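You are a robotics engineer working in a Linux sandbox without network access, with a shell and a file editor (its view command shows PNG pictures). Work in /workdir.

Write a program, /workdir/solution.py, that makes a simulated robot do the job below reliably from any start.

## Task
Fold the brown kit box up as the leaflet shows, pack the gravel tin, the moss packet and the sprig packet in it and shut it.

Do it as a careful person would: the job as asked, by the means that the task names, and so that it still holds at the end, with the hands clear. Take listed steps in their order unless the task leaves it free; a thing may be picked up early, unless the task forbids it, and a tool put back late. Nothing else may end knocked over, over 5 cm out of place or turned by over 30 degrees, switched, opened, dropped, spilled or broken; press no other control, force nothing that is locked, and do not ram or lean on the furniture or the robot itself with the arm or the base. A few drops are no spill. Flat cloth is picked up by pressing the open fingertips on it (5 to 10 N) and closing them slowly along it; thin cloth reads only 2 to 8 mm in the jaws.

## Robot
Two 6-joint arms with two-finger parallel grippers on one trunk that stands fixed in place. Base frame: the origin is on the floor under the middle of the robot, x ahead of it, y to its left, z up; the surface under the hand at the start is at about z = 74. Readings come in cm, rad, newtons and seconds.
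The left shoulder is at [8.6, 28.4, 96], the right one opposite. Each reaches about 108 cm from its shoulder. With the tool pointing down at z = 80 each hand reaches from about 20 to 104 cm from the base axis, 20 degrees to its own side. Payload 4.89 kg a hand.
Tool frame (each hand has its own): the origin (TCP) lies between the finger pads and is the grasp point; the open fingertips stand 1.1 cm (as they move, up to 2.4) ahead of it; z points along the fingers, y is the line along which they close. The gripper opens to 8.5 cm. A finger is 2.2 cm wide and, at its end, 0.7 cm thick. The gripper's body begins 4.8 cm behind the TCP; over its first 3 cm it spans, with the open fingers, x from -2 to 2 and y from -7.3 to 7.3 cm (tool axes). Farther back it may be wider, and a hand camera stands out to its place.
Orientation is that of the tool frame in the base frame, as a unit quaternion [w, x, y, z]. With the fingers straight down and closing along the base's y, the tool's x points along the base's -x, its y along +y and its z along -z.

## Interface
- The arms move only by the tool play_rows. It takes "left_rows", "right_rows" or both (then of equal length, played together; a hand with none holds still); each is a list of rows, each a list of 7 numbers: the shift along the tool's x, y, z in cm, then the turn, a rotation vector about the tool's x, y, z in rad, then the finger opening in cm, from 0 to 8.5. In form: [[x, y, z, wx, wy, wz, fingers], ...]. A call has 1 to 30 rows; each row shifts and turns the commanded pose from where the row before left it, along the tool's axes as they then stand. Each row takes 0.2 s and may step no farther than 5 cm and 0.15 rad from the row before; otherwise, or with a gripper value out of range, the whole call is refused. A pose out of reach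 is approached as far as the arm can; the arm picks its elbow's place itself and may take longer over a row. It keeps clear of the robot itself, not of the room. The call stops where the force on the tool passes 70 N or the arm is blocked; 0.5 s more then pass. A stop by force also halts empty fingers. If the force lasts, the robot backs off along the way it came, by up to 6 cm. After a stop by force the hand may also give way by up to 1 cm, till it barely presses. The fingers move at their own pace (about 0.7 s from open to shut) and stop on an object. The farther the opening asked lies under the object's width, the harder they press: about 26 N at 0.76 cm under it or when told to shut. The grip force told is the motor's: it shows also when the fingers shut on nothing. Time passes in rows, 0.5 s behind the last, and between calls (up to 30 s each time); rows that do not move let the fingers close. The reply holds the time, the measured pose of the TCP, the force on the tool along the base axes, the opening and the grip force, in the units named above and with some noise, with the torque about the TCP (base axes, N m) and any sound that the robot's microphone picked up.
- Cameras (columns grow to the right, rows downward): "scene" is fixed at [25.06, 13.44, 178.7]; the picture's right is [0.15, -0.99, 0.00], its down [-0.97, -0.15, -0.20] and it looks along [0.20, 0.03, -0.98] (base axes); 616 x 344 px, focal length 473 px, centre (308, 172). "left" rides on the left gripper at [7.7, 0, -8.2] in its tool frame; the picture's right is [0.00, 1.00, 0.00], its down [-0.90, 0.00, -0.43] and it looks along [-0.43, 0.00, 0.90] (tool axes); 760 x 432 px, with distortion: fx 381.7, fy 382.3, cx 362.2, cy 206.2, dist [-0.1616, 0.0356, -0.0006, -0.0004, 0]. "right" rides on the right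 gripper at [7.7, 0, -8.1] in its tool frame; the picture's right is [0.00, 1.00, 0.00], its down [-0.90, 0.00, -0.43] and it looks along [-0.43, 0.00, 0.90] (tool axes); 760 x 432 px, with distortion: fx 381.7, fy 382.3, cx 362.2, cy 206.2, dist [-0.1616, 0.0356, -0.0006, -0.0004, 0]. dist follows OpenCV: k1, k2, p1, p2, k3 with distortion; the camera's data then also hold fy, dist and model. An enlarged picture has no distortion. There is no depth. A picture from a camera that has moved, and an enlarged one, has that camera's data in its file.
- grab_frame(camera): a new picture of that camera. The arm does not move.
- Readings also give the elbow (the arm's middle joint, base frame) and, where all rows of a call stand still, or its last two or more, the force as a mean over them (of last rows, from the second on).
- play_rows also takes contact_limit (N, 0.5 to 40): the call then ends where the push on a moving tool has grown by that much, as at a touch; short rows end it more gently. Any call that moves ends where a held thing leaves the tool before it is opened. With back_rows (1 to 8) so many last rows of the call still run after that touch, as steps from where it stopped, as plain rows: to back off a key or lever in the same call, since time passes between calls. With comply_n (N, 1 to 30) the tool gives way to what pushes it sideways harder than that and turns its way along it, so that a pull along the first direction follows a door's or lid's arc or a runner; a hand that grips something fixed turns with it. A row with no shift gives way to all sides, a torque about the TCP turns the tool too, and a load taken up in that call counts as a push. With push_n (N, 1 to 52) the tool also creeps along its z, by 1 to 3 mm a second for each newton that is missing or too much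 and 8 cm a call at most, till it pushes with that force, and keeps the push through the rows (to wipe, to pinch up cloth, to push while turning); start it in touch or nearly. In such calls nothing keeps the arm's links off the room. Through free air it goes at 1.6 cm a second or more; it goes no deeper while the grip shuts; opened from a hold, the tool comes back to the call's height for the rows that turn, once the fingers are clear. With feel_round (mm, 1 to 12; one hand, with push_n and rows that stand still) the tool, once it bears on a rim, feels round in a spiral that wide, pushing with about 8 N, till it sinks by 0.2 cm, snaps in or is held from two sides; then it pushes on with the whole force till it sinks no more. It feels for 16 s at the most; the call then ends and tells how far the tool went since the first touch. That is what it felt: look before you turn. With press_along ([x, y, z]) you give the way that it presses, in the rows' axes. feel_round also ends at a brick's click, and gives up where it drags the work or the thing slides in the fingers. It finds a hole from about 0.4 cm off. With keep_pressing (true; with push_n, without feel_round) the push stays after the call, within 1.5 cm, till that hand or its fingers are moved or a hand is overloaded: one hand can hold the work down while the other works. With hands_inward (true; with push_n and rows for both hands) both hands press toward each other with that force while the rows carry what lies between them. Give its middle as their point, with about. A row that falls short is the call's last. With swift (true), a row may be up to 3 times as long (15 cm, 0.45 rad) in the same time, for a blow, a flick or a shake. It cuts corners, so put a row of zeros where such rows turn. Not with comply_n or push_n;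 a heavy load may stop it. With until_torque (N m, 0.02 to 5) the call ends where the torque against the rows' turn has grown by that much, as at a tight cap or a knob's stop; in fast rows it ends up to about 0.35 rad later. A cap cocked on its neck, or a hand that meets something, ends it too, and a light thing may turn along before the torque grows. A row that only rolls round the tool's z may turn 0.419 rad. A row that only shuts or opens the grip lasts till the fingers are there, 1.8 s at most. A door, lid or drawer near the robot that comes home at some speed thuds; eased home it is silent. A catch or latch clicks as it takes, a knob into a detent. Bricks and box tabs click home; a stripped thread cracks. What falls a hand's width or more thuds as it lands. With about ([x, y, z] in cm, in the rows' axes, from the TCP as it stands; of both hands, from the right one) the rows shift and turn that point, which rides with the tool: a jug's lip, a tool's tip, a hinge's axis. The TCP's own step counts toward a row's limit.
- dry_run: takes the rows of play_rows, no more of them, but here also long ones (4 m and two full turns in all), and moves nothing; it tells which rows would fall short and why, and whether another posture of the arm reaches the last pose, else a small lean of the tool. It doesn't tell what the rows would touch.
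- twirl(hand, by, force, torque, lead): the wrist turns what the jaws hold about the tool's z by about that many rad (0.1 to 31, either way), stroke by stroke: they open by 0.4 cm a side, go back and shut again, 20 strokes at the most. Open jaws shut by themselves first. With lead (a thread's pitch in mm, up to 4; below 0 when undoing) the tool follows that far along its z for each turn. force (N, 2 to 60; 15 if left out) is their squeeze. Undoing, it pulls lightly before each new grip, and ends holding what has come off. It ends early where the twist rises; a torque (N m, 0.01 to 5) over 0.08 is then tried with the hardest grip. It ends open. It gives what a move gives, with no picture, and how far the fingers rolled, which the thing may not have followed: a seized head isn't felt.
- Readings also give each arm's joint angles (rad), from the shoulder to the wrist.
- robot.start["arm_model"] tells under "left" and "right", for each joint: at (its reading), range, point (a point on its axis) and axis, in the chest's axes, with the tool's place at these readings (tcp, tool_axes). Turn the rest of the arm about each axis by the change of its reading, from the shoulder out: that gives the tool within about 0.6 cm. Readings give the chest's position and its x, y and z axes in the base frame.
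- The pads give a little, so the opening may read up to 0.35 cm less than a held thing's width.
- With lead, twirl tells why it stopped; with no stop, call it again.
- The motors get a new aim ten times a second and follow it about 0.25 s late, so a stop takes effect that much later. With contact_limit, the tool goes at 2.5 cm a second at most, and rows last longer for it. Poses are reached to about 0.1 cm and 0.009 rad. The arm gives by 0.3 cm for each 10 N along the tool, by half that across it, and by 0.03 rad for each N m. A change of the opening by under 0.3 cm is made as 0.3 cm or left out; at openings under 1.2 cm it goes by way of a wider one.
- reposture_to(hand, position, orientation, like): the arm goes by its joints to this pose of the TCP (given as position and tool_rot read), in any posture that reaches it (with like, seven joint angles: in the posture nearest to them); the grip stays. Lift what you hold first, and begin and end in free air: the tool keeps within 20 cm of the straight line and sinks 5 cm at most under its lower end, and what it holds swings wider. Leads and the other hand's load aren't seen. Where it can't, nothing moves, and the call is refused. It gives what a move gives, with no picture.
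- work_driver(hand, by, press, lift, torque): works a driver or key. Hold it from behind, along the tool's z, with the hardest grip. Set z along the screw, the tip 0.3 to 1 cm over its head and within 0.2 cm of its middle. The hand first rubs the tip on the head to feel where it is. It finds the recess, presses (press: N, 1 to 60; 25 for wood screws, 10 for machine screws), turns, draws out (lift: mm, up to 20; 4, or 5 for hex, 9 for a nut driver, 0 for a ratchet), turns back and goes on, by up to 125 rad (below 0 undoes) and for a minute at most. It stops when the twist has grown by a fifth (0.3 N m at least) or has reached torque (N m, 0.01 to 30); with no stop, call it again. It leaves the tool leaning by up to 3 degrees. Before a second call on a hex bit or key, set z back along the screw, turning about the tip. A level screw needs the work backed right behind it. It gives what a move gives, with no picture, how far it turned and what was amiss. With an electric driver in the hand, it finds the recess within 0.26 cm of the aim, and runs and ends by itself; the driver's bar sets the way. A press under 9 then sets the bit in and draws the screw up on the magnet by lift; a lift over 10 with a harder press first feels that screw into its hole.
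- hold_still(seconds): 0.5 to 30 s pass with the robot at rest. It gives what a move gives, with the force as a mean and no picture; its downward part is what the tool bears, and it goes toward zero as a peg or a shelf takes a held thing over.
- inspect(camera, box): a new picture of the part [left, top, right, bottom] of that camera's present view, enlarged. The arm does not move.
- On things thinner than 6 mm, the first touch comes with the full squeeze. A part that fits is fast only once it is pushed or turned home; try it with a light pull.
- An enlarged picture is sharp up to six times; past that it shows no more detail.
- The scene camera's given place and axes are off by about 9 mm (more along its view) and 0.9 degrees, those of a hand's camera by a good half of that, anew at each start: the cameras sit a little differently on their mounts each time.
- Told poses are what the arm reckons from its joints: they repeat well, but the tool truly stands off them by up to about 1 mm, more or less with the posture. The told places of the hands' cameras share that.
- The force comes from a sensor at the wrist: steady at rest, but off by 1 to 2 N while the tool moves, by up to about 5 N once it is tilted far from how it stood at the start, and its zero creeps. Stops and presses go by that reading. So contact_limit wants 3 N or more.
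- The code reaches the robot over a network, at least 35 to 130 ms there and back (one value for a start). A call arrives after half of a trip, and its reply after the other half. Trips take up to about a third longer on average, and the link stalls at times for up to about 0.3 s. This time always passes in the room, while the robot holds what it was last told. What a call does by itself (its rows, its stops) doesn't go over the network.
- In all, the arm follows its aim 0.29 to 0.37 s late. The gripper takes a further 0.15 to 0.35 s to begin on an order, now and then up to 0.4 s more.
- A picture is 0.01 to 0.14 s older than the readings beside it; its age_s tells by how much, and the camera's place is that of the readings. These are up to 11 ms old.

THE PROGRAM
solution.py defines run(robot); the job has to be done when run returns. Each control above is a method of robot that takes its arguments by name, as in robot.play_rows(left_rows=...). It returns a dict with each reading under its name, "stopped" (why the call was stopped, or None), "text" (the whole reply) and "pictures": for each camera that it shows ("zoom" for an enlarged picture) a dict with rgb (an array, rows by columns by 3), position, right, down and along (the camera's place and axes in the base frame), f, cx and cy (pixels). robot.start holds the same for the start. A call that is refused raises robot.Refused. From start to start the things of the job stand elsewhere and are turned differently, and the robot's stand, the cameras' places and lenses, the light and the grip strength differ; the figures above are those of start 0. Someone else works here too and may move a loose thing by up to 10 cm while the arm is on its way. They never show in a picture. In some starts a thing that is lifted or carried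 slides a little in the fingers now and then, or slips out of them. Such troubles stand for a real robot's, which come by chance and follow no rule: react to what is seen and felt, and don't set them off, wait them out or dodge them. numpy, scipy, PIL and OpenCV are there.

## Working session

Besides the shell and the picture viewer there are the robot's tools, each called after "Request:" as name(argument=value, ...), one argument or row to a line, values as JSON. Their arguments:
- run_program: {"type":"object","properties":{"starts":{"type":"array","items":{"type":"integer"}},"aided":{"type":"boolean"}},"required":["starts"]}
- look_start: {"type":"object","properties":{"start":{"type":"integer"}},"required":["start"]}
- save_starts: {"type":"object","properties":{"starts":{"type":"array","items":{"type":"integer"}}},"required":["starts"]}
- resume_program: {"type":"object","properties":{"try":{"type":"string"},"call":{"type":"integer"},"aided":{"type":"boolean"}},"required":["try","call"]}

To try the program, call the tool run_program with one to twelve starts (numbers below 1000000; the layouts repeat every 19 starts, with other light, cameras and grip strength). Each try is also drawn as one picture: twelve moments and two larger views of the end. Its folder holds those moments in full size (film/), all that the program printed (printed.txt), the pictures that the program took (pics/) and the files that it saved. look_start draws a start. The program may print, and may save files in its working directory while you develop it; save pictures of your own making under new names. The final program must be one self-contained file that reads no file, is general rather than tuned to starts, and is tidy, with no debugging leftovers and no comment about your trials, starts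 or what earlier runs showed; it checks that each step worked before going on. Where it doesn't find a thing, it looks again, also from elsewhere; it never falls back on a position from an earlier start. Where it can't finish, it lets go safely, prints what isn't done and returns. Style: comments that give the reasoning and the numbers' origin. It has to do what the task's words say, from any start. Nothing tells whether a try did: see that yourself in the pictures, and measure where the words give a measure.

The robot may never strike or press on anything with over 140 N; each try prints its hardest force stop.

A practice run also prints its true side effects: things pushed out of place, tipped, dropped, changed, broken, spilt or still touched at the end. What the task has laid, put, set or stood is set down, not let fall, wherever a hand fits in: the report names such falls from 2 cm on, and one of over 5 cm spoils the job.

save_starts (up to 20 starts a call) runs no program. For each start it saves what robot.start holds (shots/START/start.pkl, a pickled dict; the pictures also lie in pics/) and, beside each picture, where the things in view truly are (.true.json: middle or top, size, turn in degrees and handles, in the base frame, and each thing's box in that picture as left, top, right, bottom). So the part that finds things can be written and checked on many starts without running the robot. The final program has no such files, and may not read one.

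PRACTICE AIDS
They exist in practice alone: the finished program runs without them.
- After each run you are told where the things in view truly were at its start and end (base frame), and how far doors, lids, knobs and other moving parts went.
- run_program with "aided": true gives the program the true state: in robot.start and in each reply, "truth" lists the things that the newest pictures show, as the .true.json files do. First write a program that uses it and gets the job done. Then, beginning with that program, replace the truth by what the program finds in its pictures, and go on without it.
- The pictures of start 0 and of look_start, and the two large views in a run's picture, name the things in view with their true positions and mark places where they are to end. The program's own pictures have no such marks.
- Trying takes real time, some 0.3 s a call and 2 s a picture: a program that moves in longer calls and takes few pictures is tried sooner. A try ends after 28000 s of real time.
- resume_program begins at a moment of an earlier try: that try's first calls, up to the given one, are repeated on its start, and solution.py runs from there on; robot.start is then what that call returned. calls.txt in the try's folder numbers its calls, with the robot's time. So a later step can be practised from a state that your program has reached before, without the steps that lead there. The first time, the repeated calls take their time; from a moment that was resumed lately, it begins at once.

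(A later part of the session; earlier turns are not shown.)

Request:
run_program(
  starts=[0,2,9,10,14,17],
  aided=true,
)

```text
start 0: the program ran to its end; ended at 43 s after 30 calls; force stops 0; side effects: none; picture: runs/052_start0/film.png
truly, at the start (base frame, cm): brown kit box middle [42.5, 22.5, 74.1], turned -8.0 degrees; gravel tin middle [48.6, -15.0, 75.0], turned -128.0 degrees; brown kit box inside top [42.5, 22.7, 74.3], turned -8.0 degrees; moss packet middle [36.6, -18.9, 75.0], turned 28.0 degrees; sprig packet middle [67.0, -2.5, 75.0], turned -123.0 degrees; leaflet middle [77.9, 28.3, 87.3], turned -91.0 degrees; brown kit box right lid wing middle [56.8, 45.1, 74.1], turned to 0.0 degrees (shut 90.0, open 0.0); brown kit box right back ear middle [56.0, 32.9, 74.1], turned to 0.0 degrees (shut 90.0, open 0.0); brown kit box lid middle [46.0, 46.4, 74.1], turned to 0.0 degrees (shut 90.0, open 0.0); brown kit box back wall middle [44.3, 34.7, 74.1], turned to -0.0 degrees (shut 90.0, open 0.0); brown kit box right side middle [54.2, 20.8, 74.1], turned to 0.0 degrees (shut 90.0, open 0.0); brown kit box lid flap middle [47.7, 57.6, 74.1], turned to 0.0 degrees (shut 90.0, open 0.0); brown kit box right front ear middle [52.4, 8.6, 74.1], turned to -0.0 degrees (shut 90.0, open 0.0); brown kit box left lid wing middle [35.4, 48.3, 74.1], turned to 0.0 degrees (shut 90.0, open 0.0); brown kit box left back ear middle [32.6, 36.4, 74.1], turned to 0.0 degrees (shut 90.0, open 0.0); brown kit box inner wall middle [39.8, 4.4, 74.1], turned to -0.0 degrees (shut 90.0, open 0.0)
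truly, at the end (base frame, cm): brown kit box middle [42.5, 22.5, 74.1], turned -8.0 degrees; gravel tin middle [48.6, -15.0, 75.0], turned -128.0 degrees; brown kit box inside top [42.5, 22.7, 74.3], turned -8.0 degrees; moss packet middle [36.6, -18.9, 75.0], turned 28.0 degrees; sprig packet middle [67.0, -2.5, 75.0], turned -123.0 degrees; brown kit box lid flap middle [47.7, 57.6, 74.1], turned to 0.0 degrees (shut 90.0, open 0.0); brown kit box lid middle [46.0, 46.4, 74.1], turned to 0.0 degrees (shut 90.0, open 0.0); brown kit box right lid wing middle [56.8, 45.1, 74.1], turned to 0.0 degrees (shut 90.0, open 0.0); brown kit box left lid wing middle [35.4, 48.3, 74.1], turned to 0.0 degrees (shut 90.0, open 0.0); brown kit box right front ear middle [52.4, 8.6, 74.1], turned to -0.0 degrees (shut 90.0, open 0.0); brown kit box back wall middle [44.3, 34.7, 74.1], turned to -0.0 degrees (shut 90.0, open 0.0); leaflet middle [77.9, 28.3, 87.3], turned -91.0 degrees; brown kit box right back ear middle [56.0, 32.9, 74.1], turned to 0.0 degrees (shut 90.0, open 0.0); brown kit box left back ear middle [32.6, 36.4, 74.1], turned to 0.0 degrees (shut 90.0, open 0.0); brown kit box right side middle [54.2, 20.8, 74.1], turned to 0.0 degrees (shut 90.0, open 0.0); brown kit box inner wall middle [39.8, 4.4, 74.1], turned to -0.0 degrees (shut 90.0, open 0.0)
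truly, parts that move: brown kit box right lid wing turns from 90 (shut) to 0 (open) degrees: 0 at the start, 0 to 0 on the way, 0 at the end; brown kit box right back ear turns from 90 (shut) to 0 (open) degrees: 0 at the start, 0 to 0 on the way, 0 at the end; brown kit box lid turns from 90 (shut) to 0 (open) degrees: 0 at the start, 0 to 0 on the way, 0 at the end; brown kit box back wall turns from 90 (shut) to 0 (open) degrees: -0 at the start, -0 to -0 on the way, -0 at the end; brown kit box right side turns from 90 (shut) to 0 (open) degrees: 0 at the start, 0 to 0 on the way, 0 at the end; brown kit box lid flap turns from 90 (shut) to 0 (open) degrees: 0 at the start, 0 to 0 on the way, 0 at the end; brown kit box right front ear turns from 90 (shut) to 0 (open) degrees: -0 at the start, -0 to -0 on the way, -0 at the end; brown kit box left lid wing turns from 90 (shut) to 0 (open) degrees: 0 at the start, 0 to 0 on the way, 0 at the end

start 2: the program ran to its end; ended at 45 s after 30 calls; force stops 0; side effects: none; picture: runs/052_start2/film.png
truly, at the start (base frame, cm): brown kit box middle [38.6, -2.1, 74.1], turned -2.0 degrees; gravel tin middle [53.0, -34.9, 75.0], turned 10.0 degrees; brown kit box inside top [38.6, -1.9, 74.3], turned -2.0 degrees; moss packet middle [32.3, -33.3, 75.0], turned -73.0 degrees; sprig packet middle [59.2, -15.0, 75.0], turned -122.0 degrees; brown kit box right side middle [50.4, -2.6, 74.1], turned to 0.0 degrees (shut 90.0, open 0.0); brown kit box right back ear middle [50.9, 9.7, 74.1], turned to 0.0 degrees (shut 90.0, open 0.0); brown kit box right front ear middle [50.0, -14.8, 74.1], turned to -0.0 degrees (shut 90.0, open 0.0); leaflet middle [72.2, 20.8, 87.3], turned -86.0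 degrees; brown kit box back wall middle [39.1, 10.2, 74.1], turned to -0.0 degrees (shut 90.0, open 0.0); brown kit box front wall middle [38.2, -14.4, 74.1], turned to -0.0 degrees (shut 90.0, open 0.0); brown kit box wall top middle [38.1, -17.4, 74.1], turned to -0.0 degrees (shut 90.0, open 0.0); brown kit box right lid wing middle [50.3, 21.9, 74.1], turned to 0.0 degrees (shut 90.0, open 0.0); brown kit box inner wall middle [38.0, -20.4, 74.1], turned to -0.0 degrees (shut 90.0, open 0.0); brown kit box lid middle [39.5, 22.0, 74.1], turned to 0.0 degrees (shut 90.0, open 0.0); brown kit box left side middle [26.8, -1.7, 74.1], turned to 0.0 degrees (shut 90.0, open 0.0)
truly, at the end (base frame, cm): brown kit box middle [38.6, -2.1, 74.1], turned -2.0 degrees; gravel tin middle [53.0, -34.9, 75.0], turned 10.0 degrees; brown kit box inside top [38.6, -1.9, 74.3], turned -2.0 degrees; moss packet middle [32.3, -33.3, 75.0], turned -73.0 degrees; sprig packet middle [59.2, -15.0, 75.0], turned -122.0 degrees; brown kit box right front ear middle [50.0, -14.8, 74.1], turned to -0.0 degrees (shut 90.0, open 0.0); brown kit box right side middle [50.4, -2.6, 74.1], turned to 0.0 degrees (shut 90.0, open 0.0); brown kit box front wall middle [38.2, -14.4, 74.1], turned to -0.0 degrees (shut 90.0, open 0.0); brown kit box wall top middle [38.1, -17.4, 74.1], turned to -0.0 degrees (shut 90.0, open 0.0); brown kit box inner wall middle [38.0, -20.4, 74.1], turned to -0.0 degrees (shut 90.0, open 0.0); brown kit box lid flap middle [40.0, 33.3, 74.1], turned to 0.0 degrees (shut 90.0, open 0.0); brown kit box right back ear middle [50.9, 9.7, 74.1], turned to 0.0 degrees (shut 90.0, open 0.0); leaflet middle [72.2, 20.8, 87.3], turned -86.0 degrees; brown kit box back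 wall middle [39.1, 10.2, 74.1], turned to -0.0 degrees (shut 90.0, open 0.0)
truly, parts that move: brown kit box right side turns from 90 (shut) to 0 (open) degrees: 0 at the start, 0 to 0 on the way, 0 at the end; brown kit box right back ear turns from 90 (shut) to 0 (open) degrees: 0 at the start, 0 to 0 on the way, 0 at the end; brown kit box right front ear turns from 90 (shut) to 0 (open) degrees: -0 at the start, -0 to -0 on the way, -0 at the end; brown kit box back wall turns from 90 (shut) to 0 (open) degrees: -0 at the start, -0 to -0 on the way, -0 at the end; brown kit box front wall turns from 90 (shut) to 0 (open) degrees: -0 at the start, -0 to -0 on the way, -0 at the end; brown kit box wall top turns from 90 (shut) to 0 (open) degrees: -0 at the start, -0 to -0 on the way, -0 at the end; brown kit box right lid wing turns from 90 (shut) to 0 (open) degrees: 0 at the start, 0 to 0 on the way, 0 at the end; brown kit box inner wall turns from 90 (shut) to 0 (open) degrees: -0 at the start, -0 to -0 on the way, -0 at the end

start 9: the program ran to its end; ended at 45 s after 30 calls; force stops 0; side effects: none; picture: runs/052_start9/film.png
truly, at the start (base frame, cm): brown kit box middle [39.8, 24.7, 74.1], turned 18.0 degrees; gravel tin middle [56.7, -17.1, 75.0], turned -77.0 degrees; brown kit box inside top [39.7, 24.9, 74.3], turned 18.0 degrees; moss packet middle [26.7, -11.0, 75.0], turned 50.0 degrees; sprig packet middle [38.3, -11.3, 75.0], turned -77.0 degrees; leaflet middle [68.3, 37.8, 87.3], turned -90.0 degrees; brown kit box right side middle [51.0, 28.4, 74.1], turned to 0.0 degrees (shut 90.0, open 0.0); brown kit box right back ear middle [47.2, 40.0, 74.1], turned to 0.0 degrees (shut 90.0, open 0.0);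 brown kit box right front ear middle [54.8, 16.7, 74.1], turned to -0.0 degrees (shut 90.0, open 0.0); brown kit box back wall middle [36.0, 36.5, 74.1], turned to -0.0 degrees (shut 90.0, open 0.0); brown kit box inner wall middle [45.4, 7.4, 74.1], turned to -0.0 degrees (shut 90.0, open 0.0); brown kit box front wall middle [43.6, 13.0, 74.1], turned to -0.0 degrees (shut 90.0, open 0.0); brown kit box right lid wing middle [42.5, 51.4, 74.1], turned to 0.0 degrees (shut 90.0, open 0.0); brown kit box wall top middle [44.5, 10.2, 74.1], turned to -0.0 degrees (shut 90.0, open 0.0); brown kit box lid middle [32.3, 47.7, 74.1], turned to 0.0 degrees (shut 90.0, open 0.0); brown kit box left side middle [28.5, 21.1, 74.1], turned to 0.0 degrees (shut 90.0, open 0.0)
truly, at the end (base frame, cm): brown kit box middle [39.8, 24.7, 74.1], turned 18.0 degrees; gravel tin middle [56.7, -17.1, 75.0], turned -77.0 degrees; brown kit box inside top [39.7, 24.9, 74.3], turned 18.0 degrees; moss packet middle [26.7, -11.0, 75.0], turned 50.0 degrees; sprig packet middle [38.3, -11.3, 75.0], turned -77.0 degrees; brown kit box right lid wing middle [42.5, 51.4, 74.1], turned to 0.0 degrees (shut 90.0, open 0.0); brown kit box right back ear middle [47.2, 40.0, 74.1], turned to 0.0 degrees (shut 90.0, open 0.0); brown kit box lid middle [32.3, 47.7, 74.1], turned to 0.0 degrees (shut 90.0, open 0.0); leaflet middle [68.3, 37.8, 87.3], turned -90.0 degrees; brown kit box lid flap middle [28.8, 58.5, 74.1], turned to 0.0 degrees (shut 90.0, open 0.0); brown kit box inner wall middle [45.4, 7.4, 74.1], turned to -0.0 degrees (shut 90.0, open 0.0); brown kit box left front ear middle [32.3, 9.4, 74.1], turned to -0.0 degrees (shut 90.0, open 0.0); brown kit box wall top middle [44.5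, 10.2, 74.1], turned to -0.0 degrees (shut 90.0, open 0.0); brown kit box back wall middle [36.0, 36.5, 74.1], turned to -0.0 degrees (shut 90.0, open 0.0); brown kit box front wall middle [43.6, 13.0, 74.1], turned to -0.0 degrees (shut 90.0, open 0.0); brown kit box left lid wing middle [21.9, 44.7, 74.1], turned to 0.0 degrees (shut 90.0, open 0.0)
truly, parts that move: brown kit box right side turns from 90 (shut) to 0 (open) degrees: 0 at the start, 0 to 0 on the way, 0 at the end; brown kit box right back ear turns from 90 (shut) to 0 (open) degrees: 0 at the start, 0 to 0 on the way, 0 at the end; brown kit box right front ear turns from 90 (shut) to 0 (open) degrees: -0 at the start, -0 to -0 on the way, -0 at the end; brown kit box back wall turns from 90 (shut) to 0 (open) degrees: -0 at the start, -0 to -0 on the way, -0 at the end; brown kit box inner wall turns from 90 (shut) to 0 (open) degrees: -0 at the start, -0 to -0 on the way, -0 at the end; brown kit box front wall turns from 90 (shut) to 0 (open) degrees: -0 at the start, -0 to -0 on the way, -0 at the end; brown kit box right lid wing turns from 90 (shut) to 0 (open) degrees: 0 at the start, 0 to 0 on the way, 0 at the end; brown kit box wall top turns from 90 (shut) to 0 (open) degrees: -0 at the start, -0 to -0 on the way, -0 at the end

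start 10: the program ran to its end; ended at 45 s after 30 calls; force stops 0; side effects: none; picture: runs/052_start10/film.png
truly, at the start (base frame, cm): brown kit box middle [39.3, 11.7, 74.1], turned -19.0 degrees; gravel tin middle [48.9, -16.0, 75.0], turned -35.0 degrees; brown kit box inside top [39.3, 11.8, 74.3], turned -19.0 degrees; moss packet middle [35.9, -17.7, 75.0], turned -75.0 degrees; sprig packet middle [58.3, -23.6, 75.0], turned 88.0 degrees; brown kit box right side middle [50.5, 7.9, 74.1], turned to 0.0 degrees (shut 90.0, open 0.0); brown kit box right back ear middle [54.4, 19.5, 74.1], turned to 0.0 degrees (shut 90.0, open 0.0); leaflet middle [77.7, 21.1, 87.3], turned -95.0 degrees; brown kit box right front ear middle [46.6, -3.7, 74.1], turned to -0.0 degrees (shut 90.0, open 0.0); brown kit box back wall middle [43.2, 23.3, 74.1], turned to -0.0 degrees (shut 90.0, open 0.0); brown kit box right lid wing middle [57.3, 31.4, 74.1], turned to 0.0 degrees (shut 90.0, open 0.0); brown kit box front wall middle [35.3, 0.0, 74.1], turned to -0.0 degrees (shut 90.0, open 0.0); brown kit box wall top middle [34.4, -2.9, 74.1], turned to -0.0 degrees (shut 90.0, open 0.0); brown kit box lid middle [47.0, 34.5, 74.1], turned to 0.0 degrees (shut 90.0, open 0.0); brown kit box inner wall middle [33.5, -5.6, 74.1], turned to 0.0 degrees (shut 90.0, open 0.0); brown kit box left side middle [28.1, 15.4, 74.1], turned to 0.0 degrees (shut 90.0, open 0.0)
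truly, at the end (base frame, cm): brown kit box middle [39.3, 11.7, 74.1], turned -19.0 degrees; gravel tin middle [48.9, -16.0, 75.0], turned -35.0 degrees; brown kit box inside top [39.3, 11.8, 74.3], turned -19.0 degrees; moss packet middle [35.9, -17.7, 75.0], turned -75.0 degrees; sprig packet middle [58.3, -23.6, 75.0], turned 88.0 degrees; brown kit box lid flap middle [50.6, 45.3, 74.1], turned to 0.0 degrees (shut 90.0, open 0.0); brown kit box left lid wing middle [36.8, 38.3, 74.1], turned to 0.0 degrees (shut 90.0, open 0.0); brown kit box right front ear middle [46.6, -3.7, 74.1], turned to -0.0 degrees (shut 90.0, open 0.0); brown kit box lid middle [47.0, 34.5, 74.1], turned to 0.0 degrees (shut 90.0, open 0.0); brown kit box right lid wing middle [57.3, 31.4, 74.1], turned to 0.0 degrees (shut 90.0, open 0.0); brown kit box inner wall middle [33.5, -5.6, 74.1], turned to 0.0 degrees (shut 90.0, open 0.0); brown kit box wall top middle [34.4, -2.9, 74.1], turned to -0.0 degrees (shut 90.0, open 0.0); brown kit box right side middle [50.5, 7.9, 74.1], turned to 0.0 degrees (shut 90.0, open 0.0)
truly, parts that move: brown kit box right side turns from 90 (shut) to 0 (open) degrees: 0 at the start, 0 to 0 on the way, 0 at the end; brown kit box right back ear turns from 90 (shut) to 0 (open) degrees: 0 at the start, 0 to 0 on the way, 0 at the end; brown kit box right front ear turns from 90 (shut) to 0 (open) degrees: -0 at the start, -0 to -0 on the way, -0 at the end; brown kit box back wall turns from 90 (shut) to 0 (open) degrees: -0 at the start, -0 to -0 on the way, -0 at the end; brown kit box right lid wing turns from 90 (shut) to 0 (open) degrees: 0 at the start, 0 to 0 on the way, 0 at the end; brown kit box front wall turns from 90 (shut) to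 0 (open) degrees: -0 at the start, -0 to -0 on the way, -0 at the end; brown kit box wall top turns from 90 (shut) to 0 (open) degrees: -0 at the start, -0 to -0 on the way, -0 at the end; brown kit box lid turns from 90 (shut) to 0 (open) degrees: 0 at the start, 0 to 0 on the way, 0 at the end

start 14: the program ran to its end; ended at 43 s after 30 calls; force stops 0; side effects: none; picture: runs/052_start14/film.png
truly, at the start (base frame, cm): brown kit box middle [50.1, 9.6, 74.1], turned 34.0 degrees; gravel tin middle [42.7, -23.3, 75.0], turned 85.0 degrees; brown kit box inside top [50.0, 9.7, 74.3], turned 34.0 degrees; moss packet middle [55.3, -26.7, 75.0], turned 72.0 degrees; sprig packet middle [36.8, -31.5, 75.0], turned 164.0 degrees; brown kit box front wall middle [56.9, -0.6, 74.1], turned to -0.0 degrees (shut 90.0, open 0.0); brown kit box right side middle [59.9, 16.2, 74.1], turned to -0.0 degrees (shut 90.0, open 0.0); brown kit box right front ear middle [66.7, 6.0, 74.1], turned to -0.0 degrees (shut 90.0, open 0.0); brown kit box wall top middle [58.6, -3.1, 74.1], turned to -0.0 degrees (shut 90.0, open 0.0); brown kit box inner wall middle [60.2, -5.6, 74.1], turned to -0.0 degrees (shut 90.0, open 0.0); brown kit box left side middle [40.3, 3.0, 74.1], turned to 0.0 degrees (shut 90.0, open 0.0); brown kit box back wall middle [43.2, 19.8, 74.1], turned to -0.0 degrees (shut 90.0, open 0.0); brown kit box left front ear middle [47.1, -7.2, 74.1], turned to -0.0 degrees (shut 90.0, open 0.0); brown kit box right back ear middle [53.1, 26.3, 74.1], turned to 0.0 degrees (shut 90.0, open 0.0); brown kit box left back ear middle [33.5, 13.2, 74.1], turned to 0.0 degrees (shut 90.0, open 0.0); leaflet middle [87.4, 13.1, 87.3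], turned -87.0 degrees
truly, at the end (base frame, cm): brown kit box middle [50.1, 9.6, 74.1], turned 34.0 degrees; gravel tin middle [42.7, -23.3, 75.0], turned 85.0 degrees; brown kit box inside top [50.0, 9.7, 74.3], turned 34.0 degrees; moss packet middle [55.3, -26.7, 75.0], turned 72.0 degrees; sprig packet middle [36.8, -31.5, 75.0], turned 164.0 degrees; brown kit box right lid wing middle [45.4, 35.9, 74.1], turned to 0.0 degrees (shut 90.0, open 0.0); brown kit box lid flap middle [30.3, 39.1, 74.1], turned to 0.0 degrees (shut 90.0, open 0.0); brown kit box left front ear middle [47.1, -7.2, 74.1], turned to -0.0 degrees (shut 90.0, open 0.0); brown kit box lid middle [36.6, 29.6, 74.1], turned to -0.0 degrees (shut 90.0, open 0.0); brown kit box right back ear middle [53.1, 26.3, 74.1], turned to 0.0 degrees (shut 90.0, open 0.0)
truly, parts that move: brown kit box front wall turns from 90 (shut) to 0 (open) degrees: -0 at the start, -0 to -0 on the way, -0 at the end; brown kit box right side turns from 90 (shut) to 0 (open) degrees: -0 at the start, -0 to -0 on the way, -0 at the end; brown kit box right front ear turns from 90 (shut) to 0 (open) degrees: -0 at the start, -0 to -0 on the way, -0 at the end; brown kit box wall top turns from 90 (shut) to 0 (open) degrees: -0 at the start, -0 to -0 on the way, -0 at the end; brown kit box inner wall turns from 90 (shut) to 0 (open) degrees: -0 at the start, -0 to -0 on the way, -0 at the end; brown kit box left side turns from 90 (shut) to 0 (open) degrees: 0 at the start, 0 to 0 on the way, 0 at the end; brown kit box back wall turns from 90 (shut) to 0 (open) degrees: -0 at the start, -0 to -0 on the way, -0 at the end; brown kit box left front ear turns from 90 (shut) to 0 (open) degrees: -0 at the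 start, -0 to -0 on the way, -0 at the end

start 17: the program ran to its end; ended at 45 s after 30 calls; force stops 0; side effects: none; picture: runs/052_start17/film.png
truly, at the start (base frame, cm): brown kit box middle [40.2, 20.3, 74.1], turned 7.0 degrees; gravel tin middle [43.5, -18.3, 75.0], turned -66.0 degrees; brown kit box inside top [40.2, 20.5, 74.3], turned 7.0 degrees; moss packet middle [28.2, -1.8, 75.0], turned -167.0 degrees; sprig packet middle [53.0, -11.2, 75.0], turned 172.0 degrees; leaflet middle [71.2, 27.4, 87.3], turned -79.0 degrees; brown kit box right back ear middle [50.4, 34.0, 74.1], turned to 0.0 degrees (shut 90.0, open 0.0); brown kit box right side middle [51.9, 21.8, 74.1], turned to 0.0 degrees (shut 90.0, open 0.0); brown kit box right lid wing middle [47.8, 46.0, 74.1], turned to 0.0 degrees (shut 90.0, open 0.0); brown kit box back wall middle [38.7, 32.6, 74.1], turned to -0.0 degrees (shut 90.0, open 0.0); brown kit box inner wall middle [42.5, 2.2, 74.1], turned to -0.0 degrees (shut 90.0, open 0.0); brown kit box lid middle [37.2, 44.3, 74.1], turned to 0.0 degrees (shut 90.0, open 0.0); brown kit box right front ear middle [53.5, 9.7, 74.1], turned to -0.0 degrees (shut 90.0, open 0.0); brown kit box wall top middle [42.1, 5.1, 74.1], turned to -0.0 degrees (shut 90.0, open 0.0); brown kit box front wall middle [41.8, 8.1, 74.1], turned to -0.0 degrees (shut 90.0, open 0.0); brown kit box left back ear middle [27.0, 31.0, 74.1], turned to 0.0 degrees (shut 90.0, open 0.0)
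truly, at the end (base frame, cm): brown kit box middle [40.2, 20.3, 74.1], turned 7.0 degrees; gravel tin middle [43.5, -18.3, 75.0], turned -66.0 degrees; brown kit box inside top [40.2, 20.5, 74.3], turned 7.0 degrees; moss packet middle [28.2, -1.8, 75.0], turned -167.0 degrees; sprig packet middle [53.0, -11.2, 75.0], turned 172.0 degrees; brown kit box right lid wing middle [47.8, 46.0, 74.1], turned to 0.0 degrees (shut 90.0, open 0.0); brown kit box lid flap middle [35.8, 55.5, 74.1], turned to 0.0 degrees (shut 90.0, open 0.0); brown kit box inner wall middle [42.5, 2.2, 74.1], turned to -0.0 degrees (shut 90.0, open 0.0); brown kit box lid middle [37.2, 44.3, 74.1], turned to 0.0 degrees (shut 90.0, open 0.0); brown kit box wall top middle [42.1, 5.1, 74.1], turned to -0.0 degrees (shut 90.0, open 0.0); brown kit box right front ear middle [53.5, 9.7, 74.1], turned to -0.0 degrees (shut 90.0, open 0.0); brown kit box front wall middle [41.8, 8.1, 74.1], turned to -0.0 degrees (shut 90.0, open 0.0); brown kit box right back ear middle [50.4, 34.0, 74.1], turned to 0.0 degrees (shut 90.0, open 0.0); brown kit box left lid wing middle [26.4, 43.3, 74.1], turned to 0.0 degrees (shut 90.0, open 0.0); brown kit box back wall middle [38.7, 32.6, 74.1], turned to -0.0 degrees (shut 90.0, open 0.0); brown kit box left front ear middle [30.0, 6.7, 74.1], turned to -0.0 degrees (shut 90.0, open 0.0)
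truly, parts that move: brown kit box right back ear turns from 90 (shut) to 0 (open) degrees: 0 at the start, 0 to 0 on the way, 0 at the end; brown kit box right side turns from 90 (shut) to 0 (open) degrees: 0 at the start, 0 to 0 on the way, 0 at the end; brown kit box right lid wing turns from 90 (shut) to 0 (open) degrees: 0 at the start, 0 to 0 on the way, 0 at the end; brown kit box back wall turns from 90 (shut) to 0 (open) degrees: -0 at the start, -0 to -0 on the way, -0 at the end; brown kit box inner wall turns from 90 (shut) to 0 (open) degrees: -0 at the start, -0 to -0 on the way, -0 at the end; brown kit box lid turns from 90 (shut) to 0 (open) degrees: 0 at the start, 0 to 0 on the way, 0 at the end; brown kit box right front ear turns from 90 (shut) to 0 (open) degrees: -0 at the start, -0 to -0 on the way, -0 at the end; brown kit box wall top turns from 90 (shut) to 0 (open) degrees: -0 at the start, -0 to -0 on the way, -0 at the end
```

```bash
cd /workdir; ls; ls src dev
```

```text
dev
mk.sh
pics
runs
shots
solution.py
src
start0
dev:
base.py
collect.py
cols.py
kin.py
lay.py
mont.py
rect.py
steps.py
t1.py
t2.py
t2_046.py
t2_050.py

src:
a_head.py
b_arms.py
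```

```bash
cd /workdir; cat src/a_head.py src/b_arms.py; cat mk.sh; cat dev/collect.py
```

```text
"""Fold the brown kit box as the leaflet shows, pack the three things in it and shut it.

Lengths are cm, forces N and angles degrees unless a name says otherwise.

The box frame has its origin on the table under the middle of the box's floor, y toward the
lid and z up. Once the blank is squared up, x points away from the robot and y to its left.
"""

import re
from collections import namedtuple

import cv2
import numpy as np
from scipy.spatial.transform import Rotation

X, Y, Z = np.eye(3)
HANDS = ("left", "right")


class Trouble(Exception):
    """A move or a step did not go as planned."""


# ---------------------------------------------------------------- geometry

Pose = namedtuple("Pose", "position rotation opening")


def vec(*values):
    return np.array(values, float)


def cos(degrees):
    return np.cos(np.radians(degrees))


def sin(degrees):
    return np.sin(np.radians(degrees))


def turn(axis, degrees):
    return Rotation.from_rotvec(np.radians(degrees) * np.asarray(axis, float)).as_matrix()


def tool(camera, lean_x=0.0, lean_y=0.0):
    """Fingers down, the camera on the side `camera`, the wrist leaning toward +x and +y.

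    The camera is never put on the +x side, where the wrist joint runs out of travel.
    """
    upright = np.column_stack([camera, np.cross(-Z, camera), -Z])
    return turn(vec(-lean_y, lean_x, 0), 1) @ upright


def tip_ahead(opening):
    """How far the fingertips stand ahead of the TCP: 1.1 cm open, 2.35 cm shut.

    Each finger swings on a 5.7 cm link, so its tip follows an arc between the two.
    """
    return 1.09 + 0.92 * (np.sqrt(5.705**2 - (opening / 2 - 0.5) ** 2) - 4.3)


class Frame:
    """A level frame on the table top."""

    def __init__(self, x, y, yaw, table_z):
        self.x, self.y, self.yaw, self.table_z = x, y, yaw, table_z
        self.origin = vec(x, y, table_z)
        self.rotation = turn(Z, yaw)

    def to_base(self, points):
        return np.asarray(points, float) @ self.rotation.T + self.origin

    def from_base(self, points):
        return (np.asarray(points, float) - self.origin) @ self.rotation

    def tip(self, point, rotation, opening, finger=0):
        """The pose that puts the fingertips at `point`.

        With finger = +1 or -1 it is the inner edge of the finger on that side of the tool's y.
        """
        rotation = self.rotation @ rotation
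        reach = vec(0, finger * opening / 2, tip_ahead(opening))
        return Pose(self.to_base(point) - rotation @ reach, rotation, opening)

    def gap(self, other):
        """How far the frames differ at the worst, 20 cm from the middle (the box's size)."""
        return (np.hypot(self.x - other.x, self.y - other.y)
                + 20 * abs(np.radians(self.yaw - other.yaw)))


# ---------------------------------------------------------------- arms

class Arms:
    """Moves the hands along absolute poses; the robot itself takes only relative rows."""

    ROWS_PER_CALL = 30
    TURN_PER_ROW = 0.13  # rad; a row may turn 0.15

    def __init__(self, robot):
        self.robot = robot
        self.reply = robot.start
        self.clicks = 0
        self.aim = {hand: self.measured(hand) for hand in HANDS}

    def measured(self, hand):
        w, x, y, z = self.reply[hand + "_tool_rot"]
        return Pose(vec(*self.reply[hand + "_position"]),
                    Rotation.from_quat([x, y, z, w]).as_matrix(),
                    float(np.clip(self.width(hand), 0, 8.5)))

    def width(self, hand):
        return self.reply[hand + "_grip_width"]

    def force(self, hand):
        return vec(*self.reply[hand + "_wrist_force"])

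    def fingertips(self, hand, finger=0):
        position, rotation, opening = self.measured(hand)
        return position + rotation @ vec(0, finger * opening / 2, tip_ahead(opening))

    def sync(self, hand):
        """Take the measured pose for the commanded one: true after a stop, and in free air."""
        self.aim[hand] = self.measured(hand)._replace(opening=self.aim[hand].opening)

    def note(self, reply):
        self.reply = reply
        for line in reply["text"].splitlines():
            if line.startswith("heard"):
                self.clicks += line.count("click")

    def wait(self, seconds=0.5):
        self.note(self.robot.hold_still(seconds=seconds))

    def picture(self, hand):
        return self.robot.grab_frame(camera=hand)["pictures"][hand]

    def cut_into_rows(self, paths, step):
        """One pose per row and hand; the hands pass their n-th waypoints together."""
        last = {hand: self.aim[hand] for hand in paths}
        poses = {hand: [] for hand in paths}
        for index in range(max(map(len, paths.values()))):
            goal = {hand: path[min(index, len(path) - 1)] for hand, path in paths.items()}
            shift = {hand: goal[hand].position - last[hand].position for hand in paths}
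            twist = {hand: Rotation.from_matrix(last[hand].rotation.T @ goal[hand].rotation)
                     .as_rotvec() for hand in paths}
            count = int(np.ceil(max(1, *(np.linalg.norm(s) / step for s in shift.values()),
                                    *(np.linalg.norm(t) / self.TURN_PER_ROW
                                      for t in twist.values()))))
            for hand in paths:
                poses[hand] += [
                    Pose(last[hand].position + part * shift[hand],
                         last[hand].rotation @ Rotation.from_rotvec(part * twist[hand]).as_matrix(),
                         goal[hand].opening)
                    for part in np.arange(1, count + 1) / count]
            last = goal
        return poses

    def rows(self, hand, poses):
        rows, last = [], self.aim[hand]
        for pose in poses:
            shift = last.rotation.T @ (pose.position - last.position)
            twist = Rotation.from_matrix(last.rotation.T @ pose.rotation).as_rotvec()
            rows.append([float(value) for value in (*shift, *twist, pose.opening)])
            last = pose
        return rows

    def move(self, step=4.0, touch=None, carrying=False, **paths):
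        """Follow a pose or a list of poses with one hand or both, `step` cm a row.

        With `touch` (N) the move ends at a contact of that force, and tells whether it did.
        Card that leaves the pads also stops a call, as a thing lost; unless the hand is
        `carrying` something, that is harmless and the path goes on.
        """
        paths = {hand: [path] if isinstance(path, Pose) else list(path)
                 for hand, path in paths.items()}
        poses = self.cut_into_rows(paths, step)
        options = {} if touch is None else {"contact_limit": touch}
        for _ in range(40):
            chunk = {hand: poses[hand][:self.ROWS_PER_CALL] for hand in poses}
            rows = {hand + "_rows": self.rows(hand, chunk[hand]) for hand in chunk}
            self.note(self.robot.play_rows(**rows, **options))
            stopped = self.reply["stopped"]
            short = re.search(r".*out of reach.*", self.reply["text"])
            in_row = re.search(r"row (\d+)", stopped or "")
            done = int(in_row.group(1)) - 1 if in_row else self.ROWS_PER_CALL - 1
            for hand in chunk:
                self.aim[hand] = chunk[hand][min(done, len(chunk[hand]) - 1)]
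                if stopped or short:
                    self.sync(hand)
            if short:
                raise Trouble(short.group(0))
            if not stopped:
                poses = {hand: poses[hand][self.ROWS_PER_CALL:] for hand in poses}
                if not any(poses.values()):
                    return False
            elif touch is not None and "as much as was asked" in stopped:
                return True
            elif "left the tool" in stopped and not carrying:
                poses = self.cut_into_rows({hand: poses[hand][done:] for hand in poses}, 4.5)
            else:
                raise Trouble(stopped)
        raise Trouble("the arm keeps stopping")

    def grip(self, hand, opening):
        self.move(**{hand: [self.aim[hand]._replace(opening=opening)] * 2})

    def shift(self, hand, offset, **options):
        aim = self.aim[hand]
        return self.move(**{hand: aim._replace(position=aim.position + offset)}, **options)

    def press(self, hand, force):
        """Push straight down with `force` and keep it up while the other hand works."""
        _, rotation, opening = self.aim[hand]
        self.note(self.robot.play_rows(
            **{hand + "_rows": [[0, 0, 0, 0, 0, 0, float(opening)]] * 5}, push_n=force,
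            keep_pressing=True, press_along=[float(value) for value in rotation.T @ -Z]))
        self.sync(hand)

    def ease_off(self, hand, offset):
        """Back away by `offset` from a press, which left the aim deeper than it is known."""
        self.shift(hand, offset)
        self.sync(hand)


cd /workdir; cat dev/base.py dev/steps.py dev/${1:-t1}.py > solution.py
import pickle
def things(r):
    t=r['truth']
    if isinstance(t,dict): t=t['things']
    return {x['name'].replace('brown kit box ',''):x for x in t}
def run(robot):
    A=Arms(robot); O=Frame(0,0,0,74); n=[0]
    def shot(hand,tag):
        r=robot.grab_frame(camera=hand); p=r['pictures'][hand]; n[0]+=1
        pickle.dump(dict(p=p,truth=r.get('truth'),hand=hand,pose=tuple(A.measured(hand))),open(f'v{n[0]:02d}_{tag}_{hand}.pkl','wb'))
    T=things(robot.start); c=T['brown kit box']['centre']; B=Frame(c[0],c[1],T['brown kit box']['yaw'],74)
    S=tool(-X,12)
    A.move(left=O.tip((38,40,44),S,8.5),right=O.tip((38,-12,44),S,8.5)); A.wait()
    shot('left','sv'); shot('right','sv')
    m=B.to_base((0,8,0))
    A.move(left=O.tip((m[0]+2,m[1]+20,30),tool(Y),8.5),right=O.tip((m[0]+2,m[1]-22,30),tool(-Y),8.5)); A.wait()
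    shot('left','c1'); shot('right','c1')
    A.move(left=[O.tip((m[0]+2,m[1]+10,32),tool(-X),8.5),O.tip((m[0]+2,m[1]-8,30),tool(-Y),8.5)],right=O.tip((48,-35,30),tool(-X),8.5)); A.wait()
    shot('left','c2')
    A.move(left=O.tip((48,58,30),tool(-X),8.5))
    A.move(right=O.tip((m[0]+2,min(m[1]+4,22),30),tool(Y),8.5)); A.wait()
    shot('right','c2')
    for k in('gravel tin','moss packet','sprig packet'):
        if k in T:
            c=T[k]['centre']; A.move(right=O.tip((c[0],c[1],30),tool(-X),8.5))
            try: A.move(right=O.tip((c[0],c[1],13),tool(-X),8.5))
            except Trouble as e: print(e)
            A.wait(); shot('right',k[:4]); A.shift('right',17*Z)
```

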